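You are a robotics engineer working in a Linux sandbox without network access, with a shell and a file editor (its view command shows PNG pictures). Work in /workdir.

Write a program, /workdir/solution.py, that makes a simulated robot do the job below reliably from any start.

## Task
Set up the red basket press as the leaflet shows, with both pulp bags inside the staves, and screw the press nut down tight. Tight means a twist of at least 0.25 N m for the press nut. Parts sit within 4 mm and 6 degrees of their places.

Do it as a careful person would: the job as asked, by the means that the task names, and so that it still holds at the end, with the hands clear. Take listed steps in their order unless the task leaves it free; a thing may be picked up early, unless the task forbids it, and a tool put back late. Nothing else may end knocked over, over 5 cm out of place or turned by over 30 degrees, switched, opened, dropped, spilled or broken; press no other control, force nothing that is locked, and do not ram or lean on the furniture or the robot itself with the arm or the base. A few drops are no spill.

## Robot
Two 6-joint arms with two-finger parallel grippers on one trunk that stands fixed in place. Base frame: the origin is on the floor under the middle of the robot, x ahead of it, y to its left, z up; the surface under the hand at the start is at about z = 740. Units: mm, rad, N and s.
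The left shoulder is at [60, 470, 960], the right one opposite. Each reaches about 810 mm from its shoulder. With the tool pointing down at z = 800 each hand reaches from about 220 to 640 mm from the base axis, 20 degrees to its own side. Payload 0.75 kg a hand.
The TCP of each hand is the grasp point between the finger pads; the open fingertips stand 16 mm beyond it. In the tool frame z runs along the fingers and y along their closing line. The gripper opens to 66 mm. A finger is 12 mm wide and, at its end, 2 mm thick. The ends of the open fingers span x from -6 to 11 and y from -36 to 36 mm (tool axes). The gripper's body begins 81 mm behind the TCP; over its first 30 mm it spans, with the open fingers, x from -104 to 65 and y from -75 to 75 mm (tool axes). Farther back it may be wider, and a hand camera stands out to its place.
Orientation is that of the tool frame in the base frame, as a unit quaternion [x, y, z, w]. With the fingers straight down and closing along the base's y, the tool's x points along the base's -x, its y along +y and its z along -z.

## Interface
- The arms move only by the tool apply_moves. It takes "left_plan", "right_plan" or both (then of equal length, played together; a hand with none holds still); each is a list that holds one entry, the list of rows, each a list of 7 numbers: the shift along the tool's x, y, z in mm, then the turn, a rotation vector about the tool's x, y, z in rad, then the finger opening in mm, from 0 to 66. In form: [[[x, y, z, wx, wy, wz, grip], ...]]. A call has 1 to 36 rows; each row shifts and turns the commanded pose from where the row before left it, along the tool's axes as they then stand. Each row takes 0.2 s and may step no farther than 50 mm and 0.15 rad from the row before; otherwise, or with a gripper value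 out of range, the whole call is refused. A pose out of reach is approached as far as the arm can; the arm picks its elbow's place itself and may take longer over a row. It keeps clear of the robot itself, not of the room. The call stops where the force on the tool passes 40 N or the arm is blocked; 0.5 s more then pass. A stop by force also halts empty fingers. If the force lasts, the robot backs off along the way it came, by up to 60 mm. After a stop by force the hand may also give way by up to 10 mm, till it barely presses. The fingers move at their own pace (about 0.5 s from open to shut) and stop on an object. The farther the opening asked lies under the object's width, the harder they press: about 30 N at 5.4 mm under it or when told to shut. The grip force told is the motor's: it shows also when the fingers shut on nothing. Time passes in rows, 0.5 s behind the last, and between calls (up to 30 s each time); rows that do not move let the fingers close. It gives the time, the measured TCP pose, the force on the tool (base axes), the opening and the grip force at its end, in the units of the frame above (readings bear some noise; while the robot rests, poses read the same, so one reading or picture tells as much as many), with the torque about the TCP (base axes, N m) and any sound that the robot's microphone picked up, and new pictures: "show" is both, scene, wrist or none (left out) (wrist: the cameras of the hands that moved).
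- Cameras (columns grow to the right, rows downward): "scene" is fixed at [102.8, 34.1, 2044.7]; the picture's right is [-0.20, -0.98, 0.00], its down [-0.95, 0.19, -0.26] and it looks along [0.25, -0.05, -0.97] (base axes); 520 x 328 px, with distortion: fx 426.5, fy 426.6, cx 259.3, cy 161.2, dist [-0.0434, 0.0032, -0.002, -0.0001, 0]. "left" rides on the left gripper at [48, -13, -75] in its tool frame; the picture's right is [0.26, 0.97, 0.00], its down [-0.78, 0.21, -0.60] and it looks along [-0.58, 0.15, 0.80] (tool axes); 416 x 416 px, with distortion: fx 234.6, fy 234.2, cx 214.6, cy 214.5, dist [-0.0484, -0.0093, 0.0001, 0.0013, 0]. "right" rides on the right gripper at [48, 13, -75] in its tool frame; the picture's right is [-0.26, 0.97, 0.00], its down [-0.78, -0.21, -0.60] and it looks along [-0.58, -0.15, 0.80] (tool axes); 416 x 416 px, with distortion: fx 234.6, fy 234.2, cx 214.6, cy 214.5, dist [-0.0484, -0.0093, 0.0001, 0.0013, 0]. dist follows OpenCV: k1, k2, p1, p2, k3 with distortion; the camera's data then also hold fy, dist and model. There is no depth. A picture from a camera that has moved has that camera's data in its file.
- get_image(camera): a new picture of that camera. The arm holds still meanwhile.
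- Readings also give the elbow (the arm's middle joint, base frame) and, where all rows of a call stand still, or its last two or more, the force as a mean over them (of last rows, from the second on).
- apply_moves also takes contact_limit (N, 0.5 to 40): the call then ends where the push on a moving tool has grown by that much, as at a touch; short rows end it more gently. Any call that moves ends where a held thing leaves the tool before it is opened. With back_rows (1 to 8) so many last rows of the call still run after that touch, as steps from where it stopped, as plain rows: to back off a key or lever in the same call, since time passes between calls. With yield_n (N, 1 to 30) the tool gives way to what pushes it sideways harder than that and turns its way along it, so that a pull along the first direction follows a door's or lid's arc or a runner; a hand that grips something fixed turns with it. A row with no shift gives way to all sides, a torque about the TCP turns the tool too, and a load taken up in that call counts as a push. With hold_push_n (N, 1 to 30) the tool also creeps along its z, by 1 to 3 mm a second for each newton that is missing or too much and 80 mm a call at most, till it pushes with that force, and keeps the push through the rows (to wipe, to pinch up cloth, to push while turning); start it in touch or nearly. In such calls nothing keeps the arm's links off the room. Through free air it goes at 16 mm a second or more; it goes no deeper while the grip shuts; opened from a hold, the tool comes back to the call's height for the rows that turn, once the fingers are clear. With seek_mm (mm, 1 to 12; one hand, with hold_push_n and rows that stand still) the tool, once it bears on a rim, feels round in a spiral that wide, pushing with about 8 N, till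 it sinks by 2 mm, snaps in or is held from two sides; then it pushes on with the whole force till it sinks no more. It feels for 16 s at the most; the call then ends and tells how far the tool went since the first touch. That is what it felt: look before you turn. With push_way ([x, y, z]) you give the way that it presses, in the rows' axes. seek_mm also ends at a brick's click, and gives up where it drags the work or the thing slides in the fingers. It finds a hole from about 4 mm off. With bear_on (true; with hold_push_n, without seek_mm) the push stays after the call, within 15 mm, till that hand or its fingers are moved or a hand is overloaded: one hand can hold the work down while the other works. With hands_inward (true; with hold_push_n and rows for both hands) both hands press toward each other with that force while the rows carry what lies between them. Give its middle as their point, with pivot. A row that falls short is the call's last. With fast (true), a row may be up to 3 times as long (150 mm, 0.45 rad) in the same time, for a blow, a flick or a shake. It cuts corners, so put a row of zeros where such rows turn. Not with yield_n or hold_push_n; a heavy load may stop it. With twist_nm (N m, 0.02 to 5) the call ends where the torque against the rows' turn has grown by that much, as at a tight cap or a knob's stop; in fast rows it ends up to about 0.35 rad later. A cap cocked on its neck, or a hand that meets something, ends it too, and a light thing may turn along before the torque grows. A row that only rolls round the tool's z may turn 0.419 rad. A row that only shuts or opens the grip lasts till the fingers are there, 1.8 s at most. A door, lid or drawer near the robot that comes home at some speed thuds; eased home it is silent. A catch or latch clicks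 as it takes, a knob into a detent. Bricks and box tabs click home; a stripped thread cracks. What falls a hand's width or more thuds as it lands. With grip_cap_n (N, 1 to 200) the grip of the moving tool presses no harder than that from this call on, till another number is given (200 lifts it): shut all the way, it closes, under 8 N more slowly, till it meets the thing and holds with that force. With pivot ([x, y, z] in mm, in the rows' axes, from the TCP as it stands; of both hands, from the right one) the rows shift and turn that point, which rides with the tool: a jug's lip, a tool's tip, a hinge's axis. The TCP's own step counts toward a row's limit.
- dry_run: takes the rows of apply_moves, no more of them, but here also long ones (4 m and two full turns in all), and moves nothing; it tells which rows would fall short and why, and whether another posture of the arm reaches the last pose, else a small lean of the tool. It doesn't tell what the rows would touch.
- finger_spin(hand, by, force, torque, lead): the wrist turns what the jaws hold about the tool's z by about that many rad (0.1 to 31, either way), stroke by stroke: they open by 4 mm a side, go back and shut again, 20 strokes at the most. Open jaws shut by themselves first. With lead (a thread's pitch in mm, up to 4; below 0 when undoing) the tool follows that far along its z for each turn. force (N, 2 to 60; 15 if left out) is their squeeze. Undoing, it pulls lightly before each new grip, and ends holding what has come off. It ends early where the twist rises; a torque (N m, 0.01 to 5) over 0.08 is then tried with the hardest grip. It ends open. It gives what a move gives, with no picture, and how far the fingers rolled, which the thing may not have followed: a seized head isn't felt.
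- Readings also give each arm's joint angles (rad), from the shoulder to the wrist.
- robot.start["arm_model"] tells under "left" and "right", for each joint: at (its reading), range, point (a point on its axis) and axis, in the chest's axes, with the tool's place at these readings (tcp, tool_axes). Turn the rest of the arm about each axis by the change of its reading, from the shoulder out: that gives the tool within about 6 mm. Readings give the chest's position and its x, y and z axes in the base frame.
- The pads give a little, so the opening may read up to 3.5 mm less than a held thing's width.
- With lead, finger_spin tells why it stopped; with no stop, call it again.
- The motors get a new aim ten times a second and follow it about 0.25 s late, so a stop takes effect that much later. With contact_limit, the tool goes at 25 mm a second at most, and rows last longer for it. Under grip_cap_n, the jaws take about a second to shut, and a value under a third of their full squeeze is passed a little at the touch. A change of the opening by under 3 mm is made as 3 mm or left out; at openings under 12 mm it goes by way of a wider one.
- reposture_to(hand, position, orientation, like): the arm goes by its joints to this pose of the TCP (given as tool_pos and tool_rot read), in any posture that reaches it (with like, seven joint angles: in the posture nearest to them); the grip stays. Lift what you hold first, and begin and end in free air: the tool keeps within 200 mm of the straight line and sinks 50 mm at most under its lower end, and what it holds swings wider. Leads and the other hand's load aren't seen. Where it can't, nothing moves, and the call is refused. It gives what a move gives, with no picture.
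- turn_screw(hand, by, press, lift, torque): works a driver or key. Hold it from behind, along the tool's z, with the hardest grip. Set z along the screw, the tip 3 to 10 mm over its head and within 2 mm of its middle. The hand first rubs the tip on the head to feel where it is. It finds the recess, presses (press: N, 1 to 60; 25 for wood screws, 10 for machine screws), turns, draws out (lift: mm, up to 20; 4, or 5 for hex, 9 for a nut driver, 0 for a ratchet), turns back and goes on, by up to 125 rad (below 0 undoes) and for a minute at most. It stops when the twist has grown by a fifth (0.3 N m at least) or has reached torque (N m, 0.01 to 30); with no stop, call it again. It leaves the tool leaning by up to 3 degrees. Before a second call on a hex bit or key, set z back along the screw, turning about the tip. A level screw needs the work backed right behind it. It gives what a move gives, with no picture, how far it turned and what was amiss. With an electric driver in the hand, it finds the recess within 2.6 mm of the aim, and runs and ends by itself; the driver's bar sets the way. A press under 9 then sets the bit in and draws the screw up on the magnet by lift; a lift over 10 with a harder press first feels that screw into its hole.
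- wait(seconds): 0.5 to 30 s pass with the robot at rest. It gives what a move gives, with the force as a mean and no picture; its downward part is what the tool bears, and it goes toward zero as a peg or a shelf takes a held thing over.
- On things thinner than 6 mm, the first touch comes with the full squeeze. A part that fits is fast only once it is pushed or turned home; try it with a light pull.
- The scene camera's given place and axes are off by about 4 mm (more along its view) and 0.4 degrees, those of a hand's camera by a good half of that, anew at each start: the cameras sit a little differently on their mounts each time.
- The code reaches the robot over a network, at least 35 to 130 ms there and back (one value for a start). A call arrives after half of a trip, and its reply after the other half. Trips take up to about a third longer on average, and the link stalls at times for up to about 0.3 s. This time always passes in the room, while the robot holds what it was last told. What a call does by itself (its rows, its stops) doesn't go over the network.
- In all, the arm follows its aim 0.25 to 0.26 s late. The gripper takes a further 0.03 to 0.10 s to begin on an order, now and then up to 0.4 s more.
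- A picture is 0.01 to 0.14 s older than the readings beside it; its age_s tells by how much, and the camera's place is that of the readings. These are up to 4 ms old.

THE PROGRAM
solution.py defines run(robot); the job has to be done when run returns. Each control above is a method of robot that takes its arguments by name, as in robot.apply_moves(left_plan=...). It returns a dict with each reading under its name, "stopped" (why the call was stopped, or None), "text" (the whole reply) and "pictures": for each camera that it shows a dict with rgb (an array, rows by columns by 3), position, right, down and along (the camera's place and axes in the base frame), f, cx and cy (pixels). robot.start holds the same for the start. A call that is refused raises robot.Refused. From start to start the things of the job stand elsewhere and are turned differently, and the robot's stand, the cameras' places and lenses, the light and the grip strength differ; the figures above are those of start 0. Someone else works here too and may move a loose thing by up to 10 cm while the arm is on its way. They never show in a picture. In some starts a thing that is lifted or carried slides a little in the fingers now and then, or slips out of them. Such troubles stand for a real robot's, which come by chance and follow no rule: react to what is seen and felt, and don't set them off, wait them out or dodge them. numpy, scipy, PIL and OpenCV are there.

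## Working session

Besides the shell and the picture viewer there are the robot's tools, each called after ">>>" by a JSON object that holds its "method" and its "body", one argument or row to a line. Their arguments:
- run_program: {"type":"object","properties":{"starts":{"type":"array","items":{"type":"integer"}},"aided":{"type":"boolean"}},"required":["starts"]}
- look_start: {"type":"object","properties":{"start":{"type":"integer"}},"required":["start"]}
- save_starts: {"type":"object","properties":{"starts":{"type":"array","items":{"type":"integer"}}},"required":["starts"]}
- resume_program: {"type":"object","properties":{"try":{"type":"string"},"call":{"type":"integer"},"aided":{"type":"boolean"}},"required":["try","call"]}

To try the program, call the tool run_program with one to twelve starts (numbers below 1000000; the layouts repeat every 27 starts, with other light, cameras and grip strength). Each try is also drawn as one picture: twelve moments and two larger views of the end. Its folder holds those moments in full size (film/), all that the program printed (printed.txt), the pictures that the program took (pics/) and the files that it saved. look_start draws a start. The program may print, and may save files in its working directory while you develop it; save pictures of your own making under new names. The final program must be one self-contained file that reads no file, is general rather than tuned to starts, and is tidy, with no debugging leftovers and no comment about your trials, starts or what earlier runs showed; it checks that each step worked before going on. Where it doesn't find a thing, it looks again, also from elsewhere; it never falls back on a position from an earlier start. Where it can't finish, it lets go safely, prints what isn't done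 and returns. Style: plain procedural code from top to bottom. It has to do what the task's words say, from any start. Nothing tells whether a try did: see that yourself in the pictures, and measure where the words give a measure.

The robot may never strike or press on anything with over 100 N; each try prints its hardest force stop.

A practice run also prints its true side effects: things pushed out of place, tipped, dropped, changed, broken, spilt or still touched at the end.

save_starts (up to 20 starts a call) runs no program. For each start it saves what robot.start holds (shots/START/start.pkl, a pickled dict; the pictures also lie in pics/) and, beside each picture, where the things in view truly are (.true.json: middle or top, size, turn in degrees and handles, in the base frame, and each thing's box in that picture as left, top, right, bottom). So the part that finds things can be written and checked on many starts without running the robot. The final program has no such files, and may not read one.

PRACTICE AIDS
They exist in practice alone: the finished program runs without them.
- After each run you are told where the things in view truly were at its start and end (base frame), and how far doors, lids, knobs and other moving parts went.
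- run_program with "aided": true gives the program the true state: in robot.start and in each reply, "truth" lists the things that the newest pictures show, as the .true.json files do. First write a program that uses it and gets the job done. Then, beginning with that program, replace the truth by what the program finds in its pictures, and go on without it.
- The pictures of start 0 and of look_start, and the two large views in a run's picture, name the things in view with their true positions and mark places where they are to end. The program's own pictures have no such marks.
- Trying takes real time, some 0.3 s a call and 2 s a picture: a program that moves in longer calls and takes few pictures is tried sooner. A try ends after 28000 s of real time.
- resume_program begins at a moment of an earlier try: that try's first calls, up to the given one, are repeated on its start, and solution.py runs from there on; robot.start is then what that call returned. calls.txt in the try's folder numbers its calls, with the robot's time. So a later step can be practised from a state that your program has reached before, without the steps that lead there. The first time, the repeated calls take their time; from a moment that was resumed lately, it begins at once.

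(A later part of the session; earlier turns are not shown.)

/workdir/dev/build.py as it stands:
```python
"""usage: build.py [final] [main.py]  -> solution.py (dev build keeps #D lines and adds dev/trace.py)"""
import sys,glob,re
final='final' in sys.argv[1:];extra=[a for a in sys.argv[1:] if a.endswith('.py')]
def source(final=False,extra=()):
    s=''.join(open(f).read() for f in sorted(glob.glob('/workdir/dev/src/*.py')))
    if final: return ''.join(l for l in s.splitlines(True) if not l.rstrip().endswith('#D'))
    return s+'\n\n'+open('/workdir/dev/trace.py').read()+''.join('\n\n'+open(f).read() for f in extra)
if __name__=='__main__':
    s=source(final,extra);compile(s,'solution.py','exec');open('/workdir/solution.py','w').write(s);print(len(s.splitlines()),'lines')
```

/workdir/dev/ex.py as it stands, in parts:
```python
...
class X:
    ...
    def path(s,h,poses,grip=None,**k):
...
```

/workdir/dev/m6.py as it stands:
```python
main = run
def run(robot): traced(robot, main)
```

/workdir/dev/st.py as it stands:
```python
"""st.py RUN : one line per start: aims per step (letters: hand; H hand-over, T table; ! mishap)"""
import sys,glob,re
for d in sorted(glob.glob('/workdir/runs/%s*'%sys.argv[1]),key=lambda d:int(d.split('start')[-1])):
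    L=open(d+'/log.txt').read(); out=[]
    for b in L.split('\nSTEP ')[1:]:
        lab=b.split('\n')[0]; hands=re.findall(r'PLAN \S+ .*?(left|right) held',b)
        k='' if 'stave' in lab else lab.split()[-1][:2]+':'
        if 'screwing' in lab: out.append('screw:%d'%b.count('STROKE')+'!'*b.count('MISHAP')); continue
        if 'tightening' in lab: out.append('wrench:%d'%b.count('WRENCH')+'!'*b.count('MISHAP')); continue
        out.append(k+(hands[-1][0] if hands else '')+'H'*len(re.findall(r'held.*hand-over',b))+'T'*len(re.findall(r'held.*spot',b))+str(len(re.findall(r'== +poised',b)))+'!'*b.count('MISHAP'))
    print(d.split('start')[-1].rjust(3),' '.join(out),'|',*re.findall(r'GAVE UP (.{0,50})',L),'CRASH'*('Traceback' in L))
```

```bash
cd /workdir; export OMP_NUM_THREADS=1 OPENBLAS_NUM_THREADS=1; python dev/build.py dev/m6.py; cat > dev/undef.py <<'E'
"""names used but never defined / defined but never used in the final build"""
import ast,sys,builtins
sys.path.insert(0,'/workdir/dev')
from build import source
s=source(True);t=ast.parse(s)
loads=[n.id for n in ast.walk(t) if isinstance(n,ast.Name) and isinstance(n.ctx,ast.Load)]
stores={n.id for n in ast.walk(t) if isinstance(n,ast.Name) and not isinstance(n.ctx,ast.Load)}
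defs={n.name for n in ast.walk(t) if isinstance(n,(ast.FunctionDef,ast.ClassDef))}
args={n.arg for n in ast.walk(t) if isinstance(n,ast.arg)}
imps={(a.asname or a.name).split('.')[0] for n in ast.walk(t) if isinstance(n,(ast.Import,ast.ImportFrom)) for a in n.names}
exc={n.name for n in ast.walk(t) if isinstance(n,ast.ExceptHandler)}
print('undefined',set(loads)-stores-defs-args-imps-exc-set(dir(builtins)))
top={n.id for b in t.body if isinstance(b,ast.Assign) for x in b.targets for n in ast.walk(x) if isinstance(n,ast.Name)}
print('unused',(top|defs|imps)-set(loads)-{'run'})
for f in ast.walk(t):
    if isinstance(f,ast.FunctionDef):
        l={n.id for n in ast.walk(f) if isinstance(n,ast.Name) and isinstance(n.ctx,ast.Load)}
        st={n.id for n in ast.walk(f) if isinstance(n,ast.Name) and not isinstance(n.ctx,ast.Load)}|{n.arg for n in ast.walk(f) if isinstance(n,ast.arg)}
        if st-l-{'_'}: print(' unused in',f.name,st-l-{'_'})
        u=l-st-top-defs-imps-exc-set(dir(builtins))
        if u: print(' free in',f.name,u)
print(len(s.splitlines()),'lines; longest',max(map(len,s.splitlines())))
E
python dev/undef.py
```

```text
2131 lines
undefined set()
unused set()
 free in height {'name', 'mouth', 'seat'}
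2037 lines; longest 159
```

>>> {"method": "run_program", "body": {
  "starts": [231,233,234,236,237,217,241,222,223,226,232,242]
}}

```text
start 231: the program ran to its end; ended at 1885 s after 845 calls; force stops 1, the hardest at 40 N; side effects: none; picture: runs/046_start231/film.png
truly, at the start (base frame, mm): oak stave middle [340.0, 296.0, 803.0], turned -94.0 degrees; oak stave middle [337.0, 246.0, 803.0], turned -94.0 degrees; oak stave middle [333.0, 196.0, 803.0], turned -94.0 degrees; oak stave middle [406.0, 291.0, 803.0], turned -94.0 degrees; oak stave middle [403.0, 241.0, 803.0], turned -94.0 degrees; oak stave middle [399.0, 192.0, 803.0], turned -94.0 degrees; oak stave middle [472.0, 287.0, 803.0], turned -94.0 degrees; oak stave middle [469.0, 237.0, 803.0], turned -94.0 degrees; oak stave middle [465.0, 187.0, 803.0], turned -94.0 degrees; oak stave middle [538.0, 282.0, 803.0], turned -94.0 degrees; oak stave middle [534.0, 232.0, 803.0], turned -94.0 degrees; oak stave middle [531.0, 182.0, 803.0], turned -94.0 degrees; pulp bag middle [346.0, 63.0, 775.0], turned -161.0 degrees; pulp bag middle [356.0, -32.0, 775.0], turned 26.0 degrees; iron hoop middle [585.0, -138.0, 751.0], turned -40.0 degrees; pressing plate middle [365.0, -300.0, 765.0], turned -149.0 degrees
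truly, at the end (base frame, mm): oak stave middle [576.0, 50.0, 825.0], turned -90.0 degrees; oak stave middle [492.0, 98.0, 825.0], turned -151.0 degrees; oak stave middle [520.0, -6.0, 825.0], turned 0.0 degrees; oak stave middle [492.0, 2.0, 825.0], turned 151.0 degrees; oak stave middle [568.0, 22.0, 825.0], turned -120.0 degrees; oak stave middle [568.0, 78.0, 825.0], turned 120.0 degrees; oak stave middle [471.0, 22.0, 825.0], turned 120.0 degrees; oak stave middle [548.0, 99.0, 825.0], turned -30.0 degrees; oak stave middle [464.0, 50.0, 825.0], turned -90.0 degrees; iron hoop middle [519.0, 49.0, 872.0], turned -21.0 degrees; pressing plate middle [520.0, 51.0, 865.0], turned -173.0 degrees; pressing block middle [519.0, 51.0, 902.0], turned -90.0 degrees; thrust washer middle [520.0, 50.0, 917.0], turned -141.0 degrees; press nut middle [520.0, 50.0, 931.0], turned -86.0 degrees; pusher block middle [360.0, 675.0, 755.0], turned -90.0 degrees; wing nut middle [445.0, 665.0, 751.0], turned -90.0 degrees
The press is set up and its nut is tight.

start 233: the program ran to its end; ended at 1842 s after 834 calls; force stops 0; side effects: none; picture: runs/046_start233/film.png
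truly, at the start (base frame, mm): oak stave middle [346.0, 305.0, 803.0], turned -90.0 degrees; oak stave middle [347.0, 255.0, 803.0], turned -90.0 degrees; oak stave middle [347.0, 205.0, 803.0], turned -90.0 degrees; oak stave middle [412.0, 305.0, 803.0], turned -90.0 degrees; oak stave middle [413.0, 255.0, 803.0], turned -90.0 degrees; oak stave middle [413.0, 205.0, 803.0], turned -90.0 degrees; oak stave middle [478.0, 305.0, 803.0], turned -90.0 degrees; oak stave middle [479.0, 255.0, 803.0], turned -90.0 degrees; oak stave middle [479.0, 205.0, 803.0], turned -90.0 degrees; oak stave middle [544.0, 306.0, 803.0], turned -90.0 degrees; oak stave middle [545.0, 256.0, 803.0], turned -90.0 degrees; oak stave middle [545.0, 206.0, 803.0], turned -90.0 degrees; pulp bag middle [326.0, 62.0, 775.0], turned -151.0 degrees; pulp bag middle [315.0, -112.0, 775.0], turned -152.0 degrees; iron hoop middle [521.0, -164.0, 751.0], turned -93.0 degrees; pressing plate middle [332.0, -290.0, 765.0], turned 27.0 degrees
truly, at the end (base frame, mm): oak stave middle [526.0, 0.0, 825.0], turned -90.0 degrees; oak stave middle [442.0, 49.0, 825.0], turned 30.0 degrees; oak stave middle [414.0, 0.0, 825.0], turned 90.0 degrees; oak stave middle [518.0, -28.0, 825.0], turned -120.0 degrees; oak stave middle [422.0, 28.0, 825.0], turned 60.0 degrees; oak stave middle [519.0, 28.0, 825.0], turned 120.0 degrees; oak stave middle [498.0, -48.0, 825.0], turned -150.0 degrees; oak stave middle [443.0, -47.0, 825.0], turned 150.0 degrees; oak stave middle [470.0, -56.0, 825.0], turned -180.0 degrees; oak stave middle [421.0, -28.0, 825.0], turned -60.0 degrees; oak stave middle [470.0, 56.0, 825.0], turned 0.0 degrees; iron hoop middle [471.0, 1.0, 872.0], turned -119.0 degrees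; pressing plate middle [471.0, 0.0, 865.0], turned -38.0 degrees; pressing block middle [469.0, -1.0, 902.0], turned -90.0 degrees; thrust washer middle [469.0, 0.0, 917.0], turned -129.0 degrees; press nut middle [470.0, 0.0, 931.0], turned 102.0 degrees
The press is set up and its nut is tight.

start 234: the program ran to its end; ended at 2093 s after 938 calls; force stops 0; side effects: none; picture: runs/046_start234/film.png
truly, at the start (base frame, mm): oak stave middle [392.0, 259.0, 803.0], turned -60.0 degrees; oak stave middle [417.0, 216.0, 803.0], turned -60.0 degrees; oak stave middle [442.0, 173.0, 803.0], turned -60.0 degrees; oak stave middle [449.0, 293.0, 803.0], turned -60.0 degrees; oak stave middle [474.0, 249.0, 803.0], turned -60.0 degrees; oak stave middle [499.0, 206.0, 803.0], turned -60.0 degrees; oak stave middle [506.0, 326.0, 803.0], turned -60.0 degrees; oak stave middle [531.0, 283.0, 803.0], turned -60.0 degrees; oak stave middle [556.0, 240.0, 803.0], turned -60.0 degrees; oak stave middle [563.0, 359.0, 803.0], turned -60.0 degrees; oak stave middle [588.0, 316.0, 803.0], turned -60.0 degrees; oak stave middle [613.0, 273.0, 803.0], turned -60.0 degrees; pulp bag middle [306.0, 65.0, 775.0], turned -82.0 degrees; pulp bag middle [338.0, -74.0, 775.0], turned 167.0 degrees; iron hoop middle [526.0, -170.0, 751.0], turned 57.0 degrees; pressing plate middle [311.0, -205.0, 765.0], turned 132.0 degrees
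truly, at the end (base frame, mm): oak stave middle [442.0, -49.0, 825.0], turned 150.0 degrees; oak stave middle [519.0, 28.0, 825.0], turned 120.0 degrees; oak stave middle [470.0, 56.0, 825.0], turned 0.0 degrees; oak stave middle [421.0, -28.0, 825.0], turned 120.0 degrees; oak stave middle [414.0, 0.0, 825.0], turned -90.0 degrees; oak stave middle [498.0, -48.0, 825.0], turned -150.0 degrees; oak stave middle [526.0, 0.0, 825.0], turned -90.0 degrees; oak stave middle [518.0, -28.0, 825.0], turned -120.0 degrees; iron hoop middle [471.0, -1.0, 872.0], turned 43.0 degrees; pressing plate middle [471.0, 0.0, 865.0], turned 69.0 degrees; pressing block middle [470.0, -1.0, 902.0], turned 90.0 degrees; thrust washer middle [470.0, 0.0, 917.0], turned -99.0 degrees; press nut middle [470.0, 0.0, 931.0], turned 100.0 degrees; pusher block middle [310.0, 625.0, 755.0], turned -90.0 degrees; wing nut middle [395.0, 615.0, 751.0], turned -90.0 degrees; wing nut middle [460.0, 615.0, 751.0], turned -90.0 degrees
The press is set up and its nut is tight.

start 236: the program ran to its end; ended at 2337 s after 987 calls; force stops 0; side effects: none; picture: runs/046_start236/film.png
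truly, at the start (base frame, mm): oak stave middle [395.0, 258.0, 803.0], turned -108.0 degrees; oak stave middle [380.0, 211.0, 803.0], turned -108.0 degrees; oak stave middle [364.0, 163.0, 803.0], turned -108.0 degrees; oak stave middle [458.0, 238.0, 803.0], turned -108.0 degrees; oak stave middle [442.0, 190.0, 803.0], turned -108.0 degrees; oak stave middle [427.0, 143.0, 803.0], turned -108.0 degrees; oak stave middle [521.0, 217.0, 803.0], turned -108.0 degrees; oak stave middle [505.0, 170.0, 803.0], turned -108.0 degrees; oak stave middle [489.0, 122.0, 803.0], turned -108.0 degrees; oak stave middle [583.0, 197.0, 803.0], turned -108.0 degrees; oak stave middle [568.0, 149.0, 803.0], turned -108.0 degrees; oak stave middle [552.0, 102.0, 803.0], turned -108.0 degrees; pulp bag middle [322.0, 6.0, 775.0], turned 19.0 degrees; pulp bag middle [301.0, -172.0, 775.0], turned 38.0 degrees; iron hoop middle [532.0, -290.0, 751.0], turned -46.0 degrees; pressing plate middle [333.0, -351.0, 765.0], turned -128.0 degrees
truly, at the end (base frame, mm): oak stave middle [519.0, -72.0, 825.0], turned -61.0 degrees; oak stave middle [518.0, -128.0, 825.0], turned -120.0 degrees; oak stave middle [526.0, -100.0, 825.0], turned -91.0 degrees; oak stave middle [498.0, -51.0, 825.0], turned -30.0 degrees; oak stave middle [422.0, -72.0, 825.0], turned -120.0 degrees; oak stave middle [498.0, -148.0, 825.0], turned -150.0 degrees; oak stave middle [442.0, -51.0, 825.0], turned -150.0 degrees; oak stave middle [421.0, -128.0, 825.0], turned -60.0 degrees; oak stave middle [442.0, -149.0, 825.0], turned -30.0 degrees; oak stave middle [470.0, -156.0, 825.0], turned -180.0 degrees; oak stave middle [414.0, -100.0, 825.0], turned -90.0 degrees; iron hoop middle [468.0, -98.0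, 872.0], turned 118.0 degrees; pressing plate middle [471.0, -100.0, 865.0], turned 112.0 degrees; pressing block middle [471.0, -100.0, 902.0], turned 90.0 degrees; press nut middle [470.0, -100.0, 931.0], turned 174.0 degrees; pusher block middle [310.0, 525.0, 755.0], turned -90.0 degrees
The press is set up and its nut is tight.

start 237: the program ran to its end; ended at 1898 s after 896 calls; force stops 0; side effects: none; picture: runs/046_start237/film.png
truly, at the start (base frame, mm): oak stave middle [410.0, 357.0, 803.0], turned -87.0 degrees; oak stave middle [412.0, 307.0, 803.0], turned -87.0 degrees; oak stave middle [415.0, 257.0, 803.0], turned -87.0 degrees; oak stave middle [475.0, 360.0, 803.0], turned -87.0 degrees; oak stave middle [478.0, 310.0, 803.0], turned -87.0 degrees; oak stave middle [481.0, 260.0, 803.0], turned -87.0 degrees; oak stave middle [541.0, 364.0, 803.0], turned -87.0 degrees; oak stave middle [544.0, 314.0, 803.0], turned -87.0 degrees; oak stave middle [547.0, 264.0, 803.0], turned -87.0 degrees; oak stave middle [607.0, 367.0, 803.0], turned -87.0 degrees; oak stave middle [610.0, 317.0, 803.0], turned -87.0 degrees; oak stave middle [612.0, 267.0, 803.0], turned -87.0 degrees; pulp bag middle [362.0, 114.0, 775.0], turned -18.0 degrees; pulp bag middle [379.0, -40.0, 775.0], turned 129.0 degrees; iron hoop middle [517.0, -177.0, 751.0], turned 93.0 degrees; pressing plate middle [369.0, -178.0, 765.0], turned -153.0 degrees
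truly, at the end (base frame, mm): oak stave middle [576.0, 50.0, 825.0], turned -90.0 degrees; oak stave middle [520.0, 106.0, 825.0], turned 180.0 degrees; oak stave middle [492.0, 2.0, 825.0], turned 150.0 degrees; oak stave middle [472.0, 22.0, 825.0], turned 120.0 degrees; oak stave middle [520.0, -6.0, 825.0], turned 0.0 degrees; oak stave middle [569.0, 78.0, 825.0], turned 120.0 degrees; oak stave middle [464.0, 50.0, 825.0], turned 90.0 degrees; oak stave middle [471.0, 78.0, 825.0], turned -120.0 degrees; oak stave middle [548.0, 99.0, 825.0], turned -30.0 degrees; oak stave middle [568.0, 22.0, 825.0], turned -120.0 degrees; iron hoop middle [519.0, 51.0, 872.0], turned 166.0 degrees; pressing plate middle [521.0, 50.0, 865.0], turned -95.0 degrees; pressing block middle [521.0, 50.0, 902.0], turned 90.0 degrees; thrust washer middle [521.0, 50.0, 917.0], turned -84.0 degrees; press nut middle [520.0, 50.0, 931.0], turned 10.0 degrees; pusher block middle [360.0, 675.0, 755.0], turned -90.0 degrees
The press is set up and its nut is tight.

start 217: the program ran to its end; ended at 2077 s after 938 calls; force stops 0; side effects: none; picture: runs/046_start217/film.png
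truly, at the start (base frame, mm): oak stave middle [329.0, 205.0, 803.0], turned -94.0 degrees; oak stave middle [325.0, 155.0, 803.0], turned -94.0 degrees; oak stave middle [321.0, 105.0, 803.0], turned -94.0 degrees; oak stave middle [395.0, 200.0, 803.0], turned -94.0 degrees; oak stave middle [391.0, 150.0, 803.0], turned -94.0 degrees; oak stave middle [387.0, 100.0, 803.0], turned -94.0 degrees; oak stave middle [460.0, 195.0, 803.0], turned -94.0 degrees; oak stave middle [456.0, 145.0, 803.0], turned -94.0 degrees; oak stave middle [453.0, 95.0, 803.0], turned -94.0 degrees; oak stave middle [526.0, 190.0, 803.0], turned -94.0 degrees; oak stave middle [522.0, 140.0, 803.0], turned -94.0 degrees; oak stave middle [518.0, 90.0, 803.0], turned -94.0 degrees; pulp bag middle [352.0, -37.0, 775.0], turned 169.0 degrees; pulp bag middle [397.0, -171.0, 775.0], turned -94.0 degrees; iron hoop middle [511.0, -324.0, 751.0], turned -97.0 degrees; pressing plate middle [361.0, -298.0, 765.0], turned 69.0 degrees
truly, at the end (base frame, mm): oak stave middle [548.0, -52.0, 825.0], turned -30.0 degrees; oak stave middle [492.0, -51.0, 825.0], turned -150.0 degrees; oak stave middle [472.0, -72.0, 825.0], turned -120.0 degrees; oak stave middle [568.0, -72.0, 825.0], turned -60.0 degrees; oak stave middle [548.0, -148.0, 825.0], turned -149.0 degrees; oak stave middle [464.0, -100.0, 825.0], turned -90.0 degrees; oak stave middle [520.0, -44.0, 825.0], turned 180.0 degrees; oak stave middle [520.0, -156.0, 825.0], turned -180.0 degrees; oak stave middle [471.0, -128.0, 825.0], turned 120.0 degrees; oak stave middle [492.0, -149.0, 825.0], turned 150.0 degrees; oak stave middle [576.0, -100.0, 825.0], turned -90.0 degrees; pulp bag middle [546.0, -102.0, 805.0], turned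 -90.0 degrees; pulp bag middle [494.0, -98.0, 805.0], turned 90.0 degrees; iron hoop middle [517.0, -100.0, 872.0], turned 123.0 degrees; pressing plate middle [520.0, -100.0, 865.0], turned 7.0 degrees; pressing block middle [521.0, -100.0, 902.0], turned 90.0 degrees
The press is set up and its nut is tight.

start 241: the program ran to its end; ended at 1295 s after 577 calls; force stops 0; side effects: none; picture: runs/046_start241/film.png
truly, at the start (base frame, mm): oak stave middle [309.0, 327.0, 803.0], turned -98.0 degrees; oak stave middle [302.0, 278.0, 803.0], turned -98.0 degrees; oak stave middle [295.0, 228.0, 803.0], turned -98.0 degrees; oak stave middle [375.0, 318.0, 803.0], turned -98.0 degrees; oak stave middle [368.0, 268.0, 803.0], turned -98.0 degrees; oak stave middle [360.0, 219.0, 803.0], turned -98.0 degrees; oak stave middle [440.0, 309.0, 803.0], turned -98.0 degrees; oak stave middle [433.0, 259.0, 803.0], turned -98.0 degrees; oak stave middle [426.0, 210.0, 803.0], turned -98.0 degrees; oak stave middle [505.0, 299.0, 803.0], turned -98.0 degrees; oak stave middle [498.0, 250.0, 803.0], turned -98.0 degrees; oak stave middle [491.0, 200.0, 803.0], turned -98.0 degrees; pulp bag middle [590.0, 125.0, 775.0], turned -109.0 degrees; pulp bag middle [325.0, 91.0, 775.0], turned 0.0 degrees; iron hoop middle [519.0, -160.0, 751.0], turned 46.0 degrees; pressing plate middle [338.0, -172.0, 765.0], turned -45.0 degrees
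truly, at the end (base frame, mm): oak stave middle [421.0, -28.0, 825.0], turned 120.0 degrees; oak stave middle [518.0, -27.0, 825.0], turned -120.0 degrees; oak stave middle [526.0, 0.0, 825.0], turned -90.0 degrees; oak stave middle [519.0, 28.0, 825.0], turned 120.0 degrees; oak stave middle [498.0, -48.0, 825.0], turned -150.0 degrees; oak stave middle [442.0, -49.0, 825.0], turned 150.0 degrees; oak stave middle [498.0, 49.0, 825.0], turned 150.0 degrees; oak stave middle [422.0, 28.0, 825.0], turned 60.0 degrees; oak stave middle [414.0, 0.0, 825.0], turned 90.0 degrees; oak stave middle [470.0, 56.0, 825.0], turned 180.0 degrees; iron hoop middle [469.0, 0.0, 872.0], turned 35.0 degrees; pressing plate middle [470.0, -1.0, 865.0], turned -113.0 degrees; pressing block middle [472.0, -195.0, 758.0], turned 157.0 degrees; thrust washer middle [457.0, -357.0, 760.0], turned -111.0 degrees; press nut middle [602.0, -396.0, 751.0], turned -105.0 degrees; pusher block middle [310.0, 625.0, 755.0], turned -90.0 degrees
Not done: the block and all that follows, because the block was not found.

start 222: the program ran to its end; ended at 2016 s after 905 calls; force stops 0; side effects: none; picture: runs/046_start222/film.png
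truly, at the start (base frame, mm): oak stave middle [411.0, 274.0, 803.0], turned -95.0 degrees; oak stave middle [406.0, 224.0, 803.0], turned -95.0 degrees; oak stave middle [402.0, 175.0, 803.0], turned -95.0 degrees; oak stave middle [477.0, 268.0, 803.0], turned -95.0 degrees; oak stave middle [472.0, 219.0, 803.0], turned -95.0 degrees; oak stave middle [468.0, 169.0, 803.0], turned -95.0 degrees; oak stave middle [542.0, 263.0, 803.0], turned -95.0 degrees; oak stave middle [538.0, 213.0, 803.0], turned -95.0 degrees; oak stave middle [534.0, 163.0, 803.0], turned -95.0 degrees; oak stave middle [608.0, 257.0, 803.0], turned -95.0 degrees; oak stave middle [604.0, 207.0, 803.0], turned -95.0 degrees; oak stave middle [599.0, 157.0, 803.0], turned -95.0 degrees; pulp bag middle [337.0, 231.0, 775.0], turned 92.0 degrees; pulp bag middle [380.0, -17.0, 775.0], turned -116.0 degrees; iron hoop middle [556.0, -260.0, 751.0], turned -170.0 degrees; pressing plate middle [356.0, -205.0, 765.0], turned -158.0 degrees
truly, at the end (base frame, mm): oak stave middle [576.0, -50.0, 825.0], turned -90.0 degrees; oak stave middle [548.0, -99.0, 825.0], turned -151.0 degrees; oak stave middle [472.0, -22.0, 825.0], turned -119.0 degrees; oak stave middle [569.0, -78.0, 825.0], turned -120.0 degrees; oak stave middle [520.0, -106.0, 825.0], turned 180.0 degrees; oak stave middle [472.0, -78.0, 825.0], turned -60.0 degrees; oak stave middle [492.0, -1.0, 825.0], turned -150.0 degrees; oak stave middle [492.0, -98.0, 825.0], turned -30.0 degrees; oak stave middle [465.0, -50.0, 825.0], turned -90.0 degrees; oak stave middle [568.0, -22.0, 825.0], turned -60.0 degrees; oak stave middle [520.0, 6.0, 825.0], turned 0.0 degrees; pulp bag middle [546.0, -49.0, 805.0], turned -89.0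 degrees; pulp bag middle [493.0, -48.0, 805.0], turned 90.0 degrees; iron hoop middle [521.0, -48.0, 872.0], turned -35.0 degrees; pressing plate middle [520.0, -50.0, 865.0], turned 144.0 degrees; pressing block middle [521.0, -50.0, 902.0], turned -90.0 degrees
The press is set up and its nut is tight.

start 223: the program ran to its end; ended at 1389 s after 621 calls; force stops 0; side effects: none; picture: runs/046_start223/film.png
truly, at the start (base frame, mm): oak stave middle [349.0, 289.0, 803.0], turned -100.0 degrees; oak stave middle [340.0, 239.0, 803.0], turned -100.0 degrees; oak stave middle [332.0, 190.0, 803.0], turned -100.0 degrees; oak stave middle [414.0, 277.0, 803.0], turned -100.0 degrees; oak stave middle [405.0, 228.0, 803.0], turned -100.0 degrees; oak stave middle [397.0, 178.0, 803.0], turned -100.0 degrees; oak stave middle [479.0, 265.0, 803.0], turned -100.0 degrees; oak stave middle [470.0, 216.0, 803.0], turned -100.0 degrees; oak stave middle [461.0, 167.0, 803.0], turned -100.0 degrees; oak stave middle [544.0, 253.0, 803.0], turned -100.0 degrees; oak stave middle [535.0, 204.0, 803.0], turned -100.0 degrees; oak stave middle [526.0, 155.0, 803.0], turned -100.0 degrees; pulp bag middle [323.0, -8.0, 775.0], turned 60.0 degrees; pulp bag middle [338.0, -121.0, 775.0], turned -54.0 degrees; iron hoop middle [495.0, -279.0, 751.0], turned 178.0 degrees; pressing plate middle [301.0, -250.0, 765.0], turned -169.0 degrees
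truly, at the end (base frame, mm): oak stave middle [526.0, -50.0, 825.0], turned -90.0 degrees; oak stave middle [470.0, 6.0, 825.0], turned -180.0 degrees; oak stave middle [414.0, -50.0, 825.0], turned 90.0 degrees; oak stave middle [519.0, -22.0, 825.0], turned -60.0 degrees; oak stave middle [519.0, -78.0, 825.0], turned -120.0 degrees; oak stave middle [421.0, -78.0, 825.0], turned -60.0 degrees; oak stave middle [498.0, -2.0, 825.0], turned 150.0 degrees; oak stave middle [422.0, -22.0, 825.0], turned -120.0 degrees; oak stave middle [470.0, -105.0, 825.0], turned 180.0 degrees; oak stave middle [442.0, -1.0, 825.0], turned -150.0 degrees; oak stave middle [498.0, -98.0, 825.0], turned -150.0 degrees; oak stave middle [442.0, -99.0, 825.0], turned -30.0 degrees; pulp bag middle [444.0, -50.0, 805.0], turned 89.0 degrees; pulp bag middle [496.0, -49.0, 805.0], turned -89.0 degrees; iron hoop middle [469.0, -51.0, 872.0], turned 103.0 degrees; pressing plate middle [469.0, -50.0, 865.0], turned 85.0 degrees
Not done: screwing the nut on and all that follows, because row 8 steps farther than a row can; nothing moved.

start 226: the program ran to its end; ended at 1990 s after 876 calls; force stops 0; side effects: none; picture: runs/046_start226/film.png
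truly, at the start (base frame, mm): oak stave middle [356.0, 292.0, 803.0], turned -113.0 degrees; oak stave middle [336.0, 246.0, 803.0], turned -113.0 degrees; oak stave middle [317.0, 200.0, 803.0], turned -113.0 degrees; oak stave middle [417.0, 267.0, 803.0], turned -113.0 degrees; oak stave middle [397.0, 221.0, 803.0], turned -113.0 degrees; oak stave middle [378.0, 175.0, 803.0], turned -113.0 degrees; oak stave middle [477.0, 241.0, 803.0], turned -113.0 degrees; oak stave middle [458.0, 195.0, 803.0], turned -113.0 degrees; oak stave middle [438.0, 149.0, 803.0], turned -113.0 degrees; oak stave middle [538.0, 215.0, 803.0], turned -113.0 degrees; oak stave middle [519.0, 169.0, 803.0], turned -113.0 degrees; oak stave middle [499.0, 123.0, 803.0], turned -113.0 degrees; pulp bag middle [275.0, 16.0, 775.0], turned 74.0 degrees; pulp bag middle [338.0, -85.0, 775.0], turned 7.0 degrees; iron hoop middle [528.0, -288.0, 751.0], turned -90.0 degrees; pressing plate middle [359.0, -197.0, 765.0], turned -98.0 degrees
truly, at the end (base frame, mm): oak stave middle [526.0, -50.0, 825.0], turned -90.0 degrees; oak stave middle [519.0, -22.0, 825.0], turned -60.0 degrees; oak stave middle [442.0, -1.0, 825.0], turned 30.0 degrees; oak stave middle [518.0, -78.0, 825.0], turned -120.0 degrees; oak stave middle [470.0, 6.0, 825.0], turned 0.0 degrees; oak stave middle [470.0, -106.0, 825.0], turned 0.0 degrees; oak stave middle [498.0, -1.0, 825.0], turned -30.0 degrees; oak stave middle [498.0, -98.0, 825.0], turned -150.0 degrees; oak stave middle [442.0, -98.0, 825.0], turned 150.0 degrees; oak stave middle [422.0, -22.0, 825.0], turned -120.0 degrees; oak stave middle [414.0, -50.0, 825.0], turned -90.0 degrees; oak stave middle [422.0, -78.0, 825.0], turned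 -60.0 degrees; pulp bag middle [445.0, -51.0, 805.0], turned 90.0 degrees; pulp bag middle [496.0, -49.0, 805.0], turned -91.0 degrees; iron hoop middle [469.0, -48.0, 872.0], turned 122.0 degrees; pressing plate middle [470.0, -50.0, 865.0], turned 171.0 degrees
The press is set up and its nut is tight.

start 232: the program ran to its end; ended at 1185 s after 544 calls; force stops 0; side effects: none; picture: runs/046_start232/film.png
truly, at the start (base frame, mm): oak stave middle [353.0, 160.0, 803.0], turned -93.0 degrees; oak stave middle [351.0, 110.0, 803.0], turned -93.0 degrees; oak stave middle [349.0, 60.0, 803.0], turned -93.0 degrees; oak stave middle [419.0, 156.0, 803.0], turned -93.0 degrees; oak stave middle [417.0, 107.0, 803.0], turned -93.0 degrees; oak stave middle [415.0, 57.0, 803.0], turned -93.0 degrees; oak stave middle [485.0, 153.0, 803.0], turned -93.0 degrees; oak stave middle [483.0, 103.0, 803.0], turned -93.0 degrees; oak stave middle [481.0, 54.0, 803.0], turned -93.0 degrees; oak stave middle [551.0, 150.0, 803.0], turned -93.0 degrees; oak stave middle [549.0, 100.0, 803.0], turned -93.0 degrees; oak stave middle [546.0, 50.0, 803.0], turned -93.0 degrees; pulp bag middle [429.0, -58.0, 775.0], turned -104.0 degrees; pulp bag middle [363.0, -209.0, 775.0], turned -179.0 degrees; iron hoop middle [575.0, -306.0, 751.0], turned -105.0 degrees; pressing plate middle [384.0, -358.0, 765.0], turned 134.0 degrees
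truly, at the end (base frame, mm): oak stave middle [568.0, -178.0, 825.0], turned -120.0 degrees; oak stave middle [492.0, -198.0, 825.0], turned 150.0 degrees; oak stave middle [464.0, -150.0, 825.0], turned -90.0 degrees; oak stave middle [548.0, -198.0, 825.0], turned -150.0 degrees; oak stave middle [492.0, -101.0, 825.0], turned -150.0 degrees; oak stave middle [471.0, -178.0, 825.0], turned -60.0 degrees; oak stave middle [520.0, -206.0, 825.0], turned -180.0 degrees; oak stave middle [471.0, -122.0, 825.0], turned -120.0 degrees; oak stave middle [548.0, -102.0, 825.0], turned 150.0 degrees; oak stave middle [520.0, -94.0, 825.0], turned 180.0 degrees; oak stave middle [569.0, -122.0, 825.0], turned -60.0 degrees; oak stave middle [576.0, -150.0, 825.0], turned -90.0 degrees; pulp bag middle [495.0, -150.0, 805.0], turned 90.0 degrees; pulp bag middle [546.0, -148.0, 805.0], turned -88.0 degrees; iron hoop middle [519.0, -149.0, 872.0], turned -28.0 degrees; pressing plate middle [521.0, -150.0, 865.0], turned 59.0 degrees
Not done: the block and all that follows, because the block is not where it was.

start 242: the program ran to its end; ended at 2143 s after 892 calls; force stops 0; side effects: none; picture: runs/046_start242/film.png
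truly, at the start (base frame, mm): oak stave middle [428.0, 195.0, 803.0], turned -111.0 degrees; oak stave middle [410.0, 149.0, 803.0], turned -111.0 degrees; oak stave middle [392.0, 102.0, 803.0], turned -111.0 degrees; oak stave middle [490.0, 172.0, 803.0], turned -111.0 degrees; oak stave middle [472.0, 125.0, 803.0], turned -111.0 degrees; oak stave middle [454.0, 78.0, 803.0], turned -111.0 degrees; oak stave middle [551.0, 148.0, 803.0], turned -111.0 degrees; oak stave middle [533.0, 101.0, 803.0], turned -111.0 degrees; oak stave middle [516.0, 55.0, 803.0], turned -111.0 degrees; oak stave middle [613.0, 124.0, 803.0], turned -111.0 degrees; oak stave middle [595.0, 78.0, 803.0], turned -111.0 degrees; oak stave middle [577.0, 31.0, 803.0], turned -111.0 degrees; pulp bag middle [347.0, -89.0, 775.0], turned -10.0 degrees; pulp bag middle [361.0, -188.0, 775.0], turned -133.0 degrees; iron hoop middle [574.0, -385.0, 751.0], turned 94.0 degrees; pressing plate middle [380.0, -349.0, 765.0], turned 59.0 degrees
truly, at the end (base frame, mm): oak stave middle [569.0, -122.0, 825.0], turned 120.0 degrees; oak stave middle [548.0, -198.0, 825.0], turned -150.0 degrees; oak stave middle [472.0, -122.0, 825.0], turned -120.0 degrees; oak stave middle [492.0, -101.0, 825.0], turned -150.0 degrees; oak stave middle [464.0, -150.0, 825.0], turned -90.0 degrees; oak stave middle [471.0, -178.0, 825.0], turned -60.0 degrees; oak stave middle [520.0, -94.0, 825.0], turned 180.0 degrees; oak stave middle [576.0, -150.0, 825.0], turned -90.0 degrees; oak stave middle [492.0, -199.0, 825.0], turned 150.0 degrees; oak stave middle [520.0, -206.0, 825.0], turned 0.0 degrees; oak stave middle [548.0, -101.0, 825.0], turned 150.0 degrees; pulp bag middle [546.0, -147.0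, 805.0], turned -89.0 degrees; pulp bag middle [495.0, -150.0, 805.0], turned 90.0 degrees; iron hoop middle [520.0, -150.0, 872.0], turned -131.0 degrees; pressing plate middle [521.0, -151.0, 865.0], turned -47.0 degrees; pressing block middle [521.0, -149.0, 902.0], turned -87.0 degrees
The press is set up and its nut is tight.
```

```bash
cd /workdir; python dev/st.py 046; for s in 231 233 234 236 237 217 241 222 223 226 232 242; do echo "--- $s"; grep -n "MISHAP\|STOP\|GAVE" runs/046_start$s/log.txt | grep -v "twist_nm" | cut -c1-220; done
```

```text
217 ba:r1 ba:r1 l3 r1 l1 rH1 rH1 r1 rH1 rH1 rH1 r1 r1 rH1 ho:r1 pl:r1 bl:r1 wa:r1 screw:26 | 
222 ba:l1 ba:rT1 rH1 rH1 l1 l1 l1 rH1 rH1 rH1 l2 r1 l1 l1 ho:r1 pl:r1 bl:r1 wa:r1 screw:25! | 
223 ba:r1 ba:r1 l1 l1 l1 l1 rH1 rH1 rH1 rH2 l2 r1 rH1 rH1 ho:r1 pl:r1 bl:r1 wa:r1 screw:0! | row 8 steps farther than a row can; nothing moved 
226 ba:r1 ba:l1 l1 rH1 l1 l1 l1 rH1 rH1 rH1 rH1 l1 l1 rH1 ho:r1 pl:r1 bl:r1 wa:r1 screw:26 | 
231 ba:l1 ba:r1 rH1 l1 rH1 l1 l1 l1 l1 l1 l1 l1 l1 l1 ho:r1 pl:r1 bl:r1 wa:r1 screw:28! | 
232 ba:r1 ba:rT1 rH1 r1 r1 rH1 r1 rH1 rH1 r1 rH1 r1 r1 r1 ho:r1 pl:r1 bl:0!!!!!!! | the block is not where it was 
233 ba:l1 ba:r1 rH1 rH1 rH1 l1 l2 l1 l1 l1 l1 l1 l1 l1 ho:r1 pl:r1 bl:r1 wa:r1 screw:25 | 
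234 ba:r1 ba:l1 l1 rH1 l1 l1 l1 l1 l1 l2 l6! l1 l1 l1 ho:r1 pl:r1 bl:r1 wa:r1 screw:26 | 
236 ba:r1 ba:r1 l1 rH2 rH1 rH3 l3 l1 rH1 rH1 r1 r1 rT2 rH1 ho:r1 pl:r2 bl:r1 wa:r1 screw:25 | 
237 ba:l1 ba:l1 l1 rH1 l1 l1 l1 l1 l1 l3 l1 l1 l1 l1 ho:r1 pl:r1 bl:r1 wa:r1 screw:27 | 
241 ba:l1 ba:lT1! rH2 rH1 l1 l1 l1 l1 l1 l1 l1 l3 l1 l1 ho:r1 pl:r1 bl:r0! | the block was not found 
242 ba:r1 ba:r1 rH1 r1 r1 r1 rH1 rH1 rH1 r1 r1 rH1 rT1 rT1 ho:r1! pl:r1 bl:r1 wa:r1 screw:25 | 
--- 231
1403:   move#551 right 7 lag [  6.    8.8  28.5  11.7 -20.8 -17.6] at [518.4  44.4 979.9] F [ 1.3  0.5 -0.1] gap 0.0  STOP stopped in row 3 (right hand): the held thing left the tool; the commanded pose is now the measur
1404:MISHAP #551 the right arm was stopped (stopped in row 3 (right hand): the held thing left the tool; the commanded pose is now the measured one)
--- 233
--- 234
908:MISHAP #380 the stave 6 would not go in
--- 236
--- 237
1927:   move#792 left 2 lag [ -4.6  12.4  16.5 -22.2  14.2   7.3] at [528.8  67.  962.1] F [-1.   1.8  0.8] gap 0.0  STOP stopped in row 1 (left hand): the held thing left the tool; the commanded pose is now the measured
2003:   move#826 left 2 lag [-11.2   4.   23.  -12.5  -1.5   5.1] at [527.3  70.1 960.5] F [ 0.6 -2.   0.7] gap 0.0  STOP stopped in row 1 (left hand): the held thing left the tool; the commanded pose is now the measured
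--- 217
--- 241
145:   move#59 left 8 lag [  2.7  -9.6 -10.9  -3.1   2.7  -7.7] at [589.2 139.4 842.6] F [ 0.8  0.4 -1.2] gap 9.7  STOP stopped in row 8 (left hand): the held thing left the tool; the commanded pose is now the measured o
146:MISHAP #59 the left arm was stopped (stopped in row 8 (left hand): the held thing left the tool; the commanded pose is now the measured one)
1349:   move#549 right 31 lag [   39.1   162.6  -271.1   817.9    23.1 -1201.3] at [ 487.3 -154.1  910.6] F [-0.4 -0.4 -1.1] gap 0.0  STOP stopped in row 14 (right hand): the held thing left the tool; the commanded pose 
1350:MISHAP #549 the right arm was stopped (stopped in row 14 (right hand): the held thing left the tool; the commanded pose is now the measured one)
1438:GAVE UP the block was not found
--- 222
1518:MISHAP #609 the nut is not where it was
--- 223
1534:MISHAP #616 row 1 steps farther than a row can; nothing moved
1536:GAVE UP row 8 steps farther than a row can; nothing moved
--- 226
--- 232
1221:MISHAP #503 the block is not where it was
1261:MISHAP #515 the block is not where it was
1281:MISHAP #521 the block is not where it was
1300:MISHAP #526 the block is not where it was
1319:MISHAP #531 the block is not where it was
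1338:MISHAP #536 the block is not where it was
1357:MISHAP #541 the block is not where it was
1359:GAVE UP the block is not where it was
--- 242
1181:MISHAP #501 the hoop is not where it was
```

```bash
cd /workdir; sed -n 1500,1545p runs/046_start223/log.txt | cut -c1-250
```

```text
   move#604 right 3 lag [ 5.4 -5.9 13.8  1.3 -8.8 -8.4] at [470.2 -48.1 961.3] F [ 1.7 -1.4  1.8] gap 27.2  
==  pushed [ 0.  -0.3 10.9 -0.  -0.  -0.1] sd [0.41 0.41 0.43 0.31 0.29 0.31]
   move#605 right 14 lag [ 4.8 -4.7 10.5  4.9 -4.5 -6.2] at [470.3 -48.1 961.2] F [ 0.8 -0.5  7.3] gap 27.2  
==  stirred [ 0.3 -0.2 10.8 -0.1 -0.3  0.1] sd [0.42 0.42 0.45 0.31 0.29 0.31]
   move#606 right 2 lag [ 6.  -0.3 12.3  0.6 -6.8 -2.6] at [470.3 -48.1 961.2] F [-1.2 -2.   7.1] gap 27.2  
==  pushed [ 0.3 -0.1 10.8  0.2 -0.4  0.2] sd [0.43 0.43 0.46 0.31 0.3  0.31]
   move#607 right 14 lag [ 6.4 -0.2 12.   0.5 -6.4 -0.4] at [470.2 -48.1 961.2] F [ 0.5 -0.6  3.8] gap 27.2  
==  stirred [ 0.2 -0.1 10.8  0.1 -0.4  0.3] sd [0.43 0.43 0.46 0.31 0.3  0.31]
   move#608 right 30 lag [  3.3  -3.4  32.3  -3.4 -24.   20.3] at [470.1 -46.9 961. ] F [-5.3 -7.2  4. ] gap 27.2  
==  turned [  0.2   0.7  10.6  -0.4  -0.  -70. ] sd [0.91 0.79 0.84 0.36 0.33 0.35]
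   move#609 right 3 lag [  4.7 -29.2  38.8  -6.6 -29.    6.1] at [470.4 -46.4 961.4] F [-5.5 -8.5 -3.8] gap 27.2  
==  pulled [ -0.    0.6  11.   -2.1   0.3 -70.3] sd [0.91 0.78 0.84 0.36 0.33 0.35]
   move#610 right 2 lag [  0.3 -35.3  68.9  -0.9 -49.1  28.6] at [470.4 -46.6 961.1] F [-2.  -0.2  8. ] gap 27.2  
==  eased [  0.1   0.4  10.8  -1.8   0.  -69.8] sd [0.91 0.78 0.84 0.36 0.33 0.35]
   move#611 right 2 lag [ -0.  -37.9  73.   -4.  -36.5  19. ] at [471.6 -43.6 960.9] F [-0.1  0.6 -0.1] gap 45.2  
   move#612 right 5 lag [  0.4  28.7 -70.3  -9.6  32.8 -25.3] at [471.2 -43.2 982.3] F [-0.7 -2.  -0.2] gap 45.2  
  picture #613 ['right']
   fit right base None
   fit right rack None
   fit right hoop n=143 sh=0.25 m=0.83 s=0.5 [-0.28  0.51  0.35  0.1   0.05  0.02] sw 0.11 
   fit right plate n=49 sh=0.13 m=0.76 s=0.1 [ 0.04 -0.06  0.01 -0.02  0.    0.01] sw 0.00 
   fit right nut n=231 sh=0.51 m=0.79 s=0.5 [-0.42  0.38  0.41  0.15 -0.34  0.69] sw 0.09 
==  seated [  0.2   0.5  10.4  -0.1  -0.4 -69.1] sd [0.38 0.28 0.44 0.37 0.4  0.32]
TURNING right cost 5.8 tilt 29 w 27 sweep 75 [ 0.75  0.54  1.22  0.21  0.93 -0.56]
   move#614 right 2 lag [  0.8 -10.   48.3  -0.1 -30.4  11.2] at [470.8 -44.  985.2] F [-1.  -2.1 -0.3] gap 66.0  
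  travel right 2 [ 0.75  0.52  1.14  0.19  1.02 -0.53]
   move#615 right 19 lag [ -218.6  -508.6   939.8   692.3  -787.5 -1709.1] at [469.7 -44.3 992.2] F [-1.3 -1.5  0.1] gap 66.0  
  picture #616 ['right']
   fit right base None
   fit right rack None
   fit right hoop n=118 sh=0.22 m=0.83 s=7.6 [ 0.94 -1.22 -1.   -0.26 -0.18 -0.05] sw -0.03 
   fit right plate n=41 sh=0.11 m=0.77 s=0.0 [ 0.03 -0.03 -0.01 -0.01 -0.01  0.02] sw 0.01 
   fit right nut n=211 sh=0.50 m=0.78 s=1.1 [-0.2   0.09 -0.5   0.32 -0.4   0.2 ] sw 0.05 
NUT [  0.02   0.16 190.03   0.04  -0.51 -68.92]
MISHAP #616 row 1 steps farther than a row can; nothing moved
CHECKPOINT mishap 616
GAVE UP row 8 steps farther than a row can; nothing moved
   move#617 left 2 lag [ -8.2  -1.2 -18.    4.8   3.9  -5.7] at [ 291.2  497.5 1080.4] F [ 1.6 -0.4 -0.7] gap 40.8  
   move#618 right 2 lag [ -22.3 -235.9  298.8  164.1   14.4  677.4] at [469.9 -44.1 994.2] F [-2.3 -1.1 -0.7] gap 66.0  
   move#619 right 23 lag [-1092.  -1523.9  1739.2   505.3  -289.2 -1142.6] at [473.2 -41.5 991.4] F [-1.1 -1.3  0.1] gap 66.0  
END calls 619 real 2589 cpu 254
CHECKPOINT end 619
```

```bash
cd /workdir; sed -n 1195,1285p runs/046_start232/log.txt | cut -c1-200; grep -n "find block" runs/046_start232/log.txt
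```

```text
==  pushed [ 0.6  0.9 82.7  0.3 -0.2  0.1] sd [0.51 0.54 0.57 0.17 0.2  0.7 ]
   move#496 right 3 lag [  6.7 -19.9   9.9  -3.4  -4.7  14.6] at [ 519.9 -149.5  964.7] F [ 3.7  2.3 -0.3] gap 39.0  
==  pushed [ 0.2  0.6 79.2  0.3 -0.2  0.1] sd [0.53 0.56 0.59 0.18 0.2  0.7 ]
   move#497 right 20 lag [ 2.7  6.6  8.3 -0.3  4.3  9.3] at [ 520.5 -149.5  886.1] F [-1.8 -0.2  5.2] gap 39.0  
==  down [ 0.6  0.   0.6 -0.2 -0.   0.3] sd [0.74 0.74 0.69 0.2  0.23 0.7 ]
   move#498 right 2 lag [ 2.4 10.9  7.8  2.6 -3.7  2.6] at [ 520.3 -150.6  884.6] F [0.1 0.3 0.9] gap 47.4  
   move#499 right 8 lag [  2.7 -17.3 -12.    3.4   0.9 -10.2] at [ 519.5 -151.5  925.4] F [-0.2  0.1 -1.9] gap 47.4  
  picture #500 ['right']
   fit right base n=49 sh=0.05 m=0.59 s=0.4 [-0.36  0.02 -0.31 -0.02  0.04  0.01] sw 0.08 
   fit right rack n=72 sh=0.10 m=0.54 s=0.2 [ 0.19  0.13  0.23  0.02 -0.01 -0.02] sw -0.02 
   fit right hoop n=318 sh=0.46 m=0.78 s=1.1 [ 0.05 -0.03  0.35  0.07 -0.1  -0.03] sw 0.10 
   fit right plate n=287 sh=0.57 m=0.65 s=0.3 [ 0.59 -0.33  0.04 -0.04  0.04  0.03] sw 0.09 
   fit right plate n=286 sh=0.57 m=0.64 s=0.1 [-0.01  0.    0.04  0.   -0.02 -0.02] sw 0.06 
==  seated [ 0.6 -0.2  0.1 -0.   0.   0. ] sd [0.23 0.18 0.32 0.15 0.15 0.9 ]
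CHECKPOINT step 500
STEP the block
PLAN #500 block right pick cost 1.1 t20 z19 w35
   move#501 right 2 lag [  3.  -12.9  -2.1  -0.4  -3.4   2.7] at [ 520.1 -151.   927.4] F [-0.4  0.9 -2.3] gap 50.2  
  travel right 2 [ 0.07  0.78  1.29 -0.22  0.79  0.77]
   move#502 right 17 lag [ -0.5   3.9  22.7 -31.7  -7.4  29.5] at [ 634.4 -454.7  796.3] F [-1.4  0.4  0.7] gap 50.2  
  picture #503 ['right']
   fit right base None
   fit right rack None
   fit right hoop None
   fit right plate None
   fit right block n=219 sh=0.88 m=0.52 s=2.6 [-0.24 -0.57 -1.03 -0.27 -0.12 -0.54] sw -0.16 NO
MISHAP #503 the block is not where it was
CHECKPOINT mishap 503
   move#504 right 3 lag [ -0.2 -25.4  -7.1   8.4   2.2 -13.9] at [ 633.2 -455.8  800. ] F [-0.9 -0.3 -2.6] gap 50.2  
   move#505 right 5 lag [  8.8 -10.2 -12.6  -4.7   6.3  14.1] at [ 626.7 -438.2  823.9] F [ 0.2 -0.8 -2.4] gap 50.2  
  picture #506 ['right']
   fit right base None
   fit right rack None
   fit right hoop None
   fit right plate None
   fit right block n=171 sh=0.69 m=0.45 s=0.7 [ 0.01 -1.02 -1.16 -0.17  0.24 -0.51] sw -0.24 NO
   move#507 right 15 lag [ -9.5  18.3  -2.3  -5.2   5.  -13.8] at [ 293.4 -502.8 1091.7] F [ 2.2 -0.1  1.4] gap 50.2  
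  picture #508 ['scene']
   fit scene base n=115 sh=0.21 m=0.61 s=0.6 [ 0.31  0.16 -0.36 -0.    0.01  0.04] sw -0.06 
   fit scene rack n=166 sh=0.43 m=0.66 s=0.0 [ 0.05 -0.02 -0.12 -0.01 -0.01  0.  ] sw -0.03 
   fit scene hoop n=82 sh=0.48 m=0.81 s=0.1 [ 0.02 -0.12 -0.03  0.03  0.   -0.01] sw -0.03 
   fit scene plate n=40 sh=0.33 m=0.83 s=0.0 [-0.02 -0.   -0.06  0.   -0.   -0.  ] sw -0.03 
   move#509 right 11 lag [  4.8  14.2 -24.8   1.9   4.4   6.9] at [ 545.1 -369.3  983.5] F [-3.5 -0.7 -0.8] gap 50.2  
  picture #510 ['right']
   fit right base None
   fit right rack None
   fit right hoop None
   fit right plate None
  find block 0.24 (array([ 630., -455.,  740.]), 59)
   move#511 right 6 lag [-6.4  7.   2.6 -6.8 -6.  -5.7] at [ 606.6 -432.7  879.9] F [-4.1 -0.9  0. ] gap 50.2  
  picture #512 ['right']
   fit right base None
   fit right rack None
   fit right hoop None
   fit right plate None
   fit right block n=148 sh=1.00 m=0.57 s=1.1 [ 0.08 -0.5  -0.55  0.12  0.02 -0.1 ] sw -0.25 
PLAN #512 block right pick cost 1.1 t20 z19 w35
   move#513 right 2 lag [-3.4  6.5  4.3  0.2 -2.2 -5.9] at [ 607.6 -433.2  880.7] F [-4.4 -0.6 -0.6] gap 50.2  
  travel right 1 [ 0.07  0.78  1.29 -0.22  0.79  0.78]
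   move#514 right 7 lag [ -6.9   3.2  13.7   3.7 -16.1   6.6] at [ 631.8 -455.6  794.9] F [-4.1 -1.1  1.3] gap 50.2  
  picture #515 ['right']
   fit right base None
   fit right rack None
   fit right hoop None
   fit right plate None
   fit right block n=219 sh=0.88 m=0.48 s=2.5 [-0.11 -0.27 -1.02 -0.25 -0.1  -0.08] sw -0.13 NO
MISHAP #515 the block is not where it was
CHECKPOINT mishap 515
   move#516 right 3 lag [ -2.7 -26.4   9.1  -0.9   0.9  -4.6] at [ 635.2 -455.3  802.8] F [-0.3 -0.4 -1.1] gap 50.2  
   move#517 right 4 lag [ -2.5 -10.8   2.3   5.   13.2   2.8] at [ 607.3 -446.7  829.1] F [ 4.1  0.4 -1.1] gap 50.2  
  picture #518 ['right']
   fit right base None
   fit right rack None
   fit right hoop None
   fit right plate None
   fit right block n=164 sh=0.89 m=0.58 s=0.5 [ 0.2  -0.6  -1.13 -0.52 -0.34 -0.09] sw -0.18 
PLAN #518 block right pick cost 1.1 t20 z19 w35
   move#519 right 2 lag [-1.9 -9.6  1.9  1.8 -0.3 -0.5] at [ 606.9 -447.   829.6] F [ 3.   0.5 -1. ] gap 50.2  
  travel right 1 [ 0.07  0.79  1.28 -0.22  0.81  0.77]
   move#520 right 4 lag [  8.   16.8 -12.7  -6.9  -7.9  -3.4] at [ 630.9 -459.   798.3] F [-4.4  0.1  0.8] gap 50.2  
  picture #521 ['right']
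   fit right base None
   fit right rack None
   fit right hoop None
   fit right plate None
   fit right block n=216 sh=0.87 m=0.52 s=0.2 [ 0.01 -0.04 -0.12 -0.08  0.03 -0.02] sw -0.11 NO
MISHAP #521 the block is not where it was
CHECKPOINT mishap 521
   move#522 right 10 lag [  3.7 -13.5   3.3   3.1   8.5  -0.3] at [ 618.8 -457.4  834.4] F [ 5.9  0.2 -1.4] gap 50.2  
  picture #523 ['right']
   fit right base None
64:  find block 0.24 (array([ 631., -456.,  740.]), 59)
1243:  find block 0.24 (array([ 630., -455.,  740.]), 59)
```

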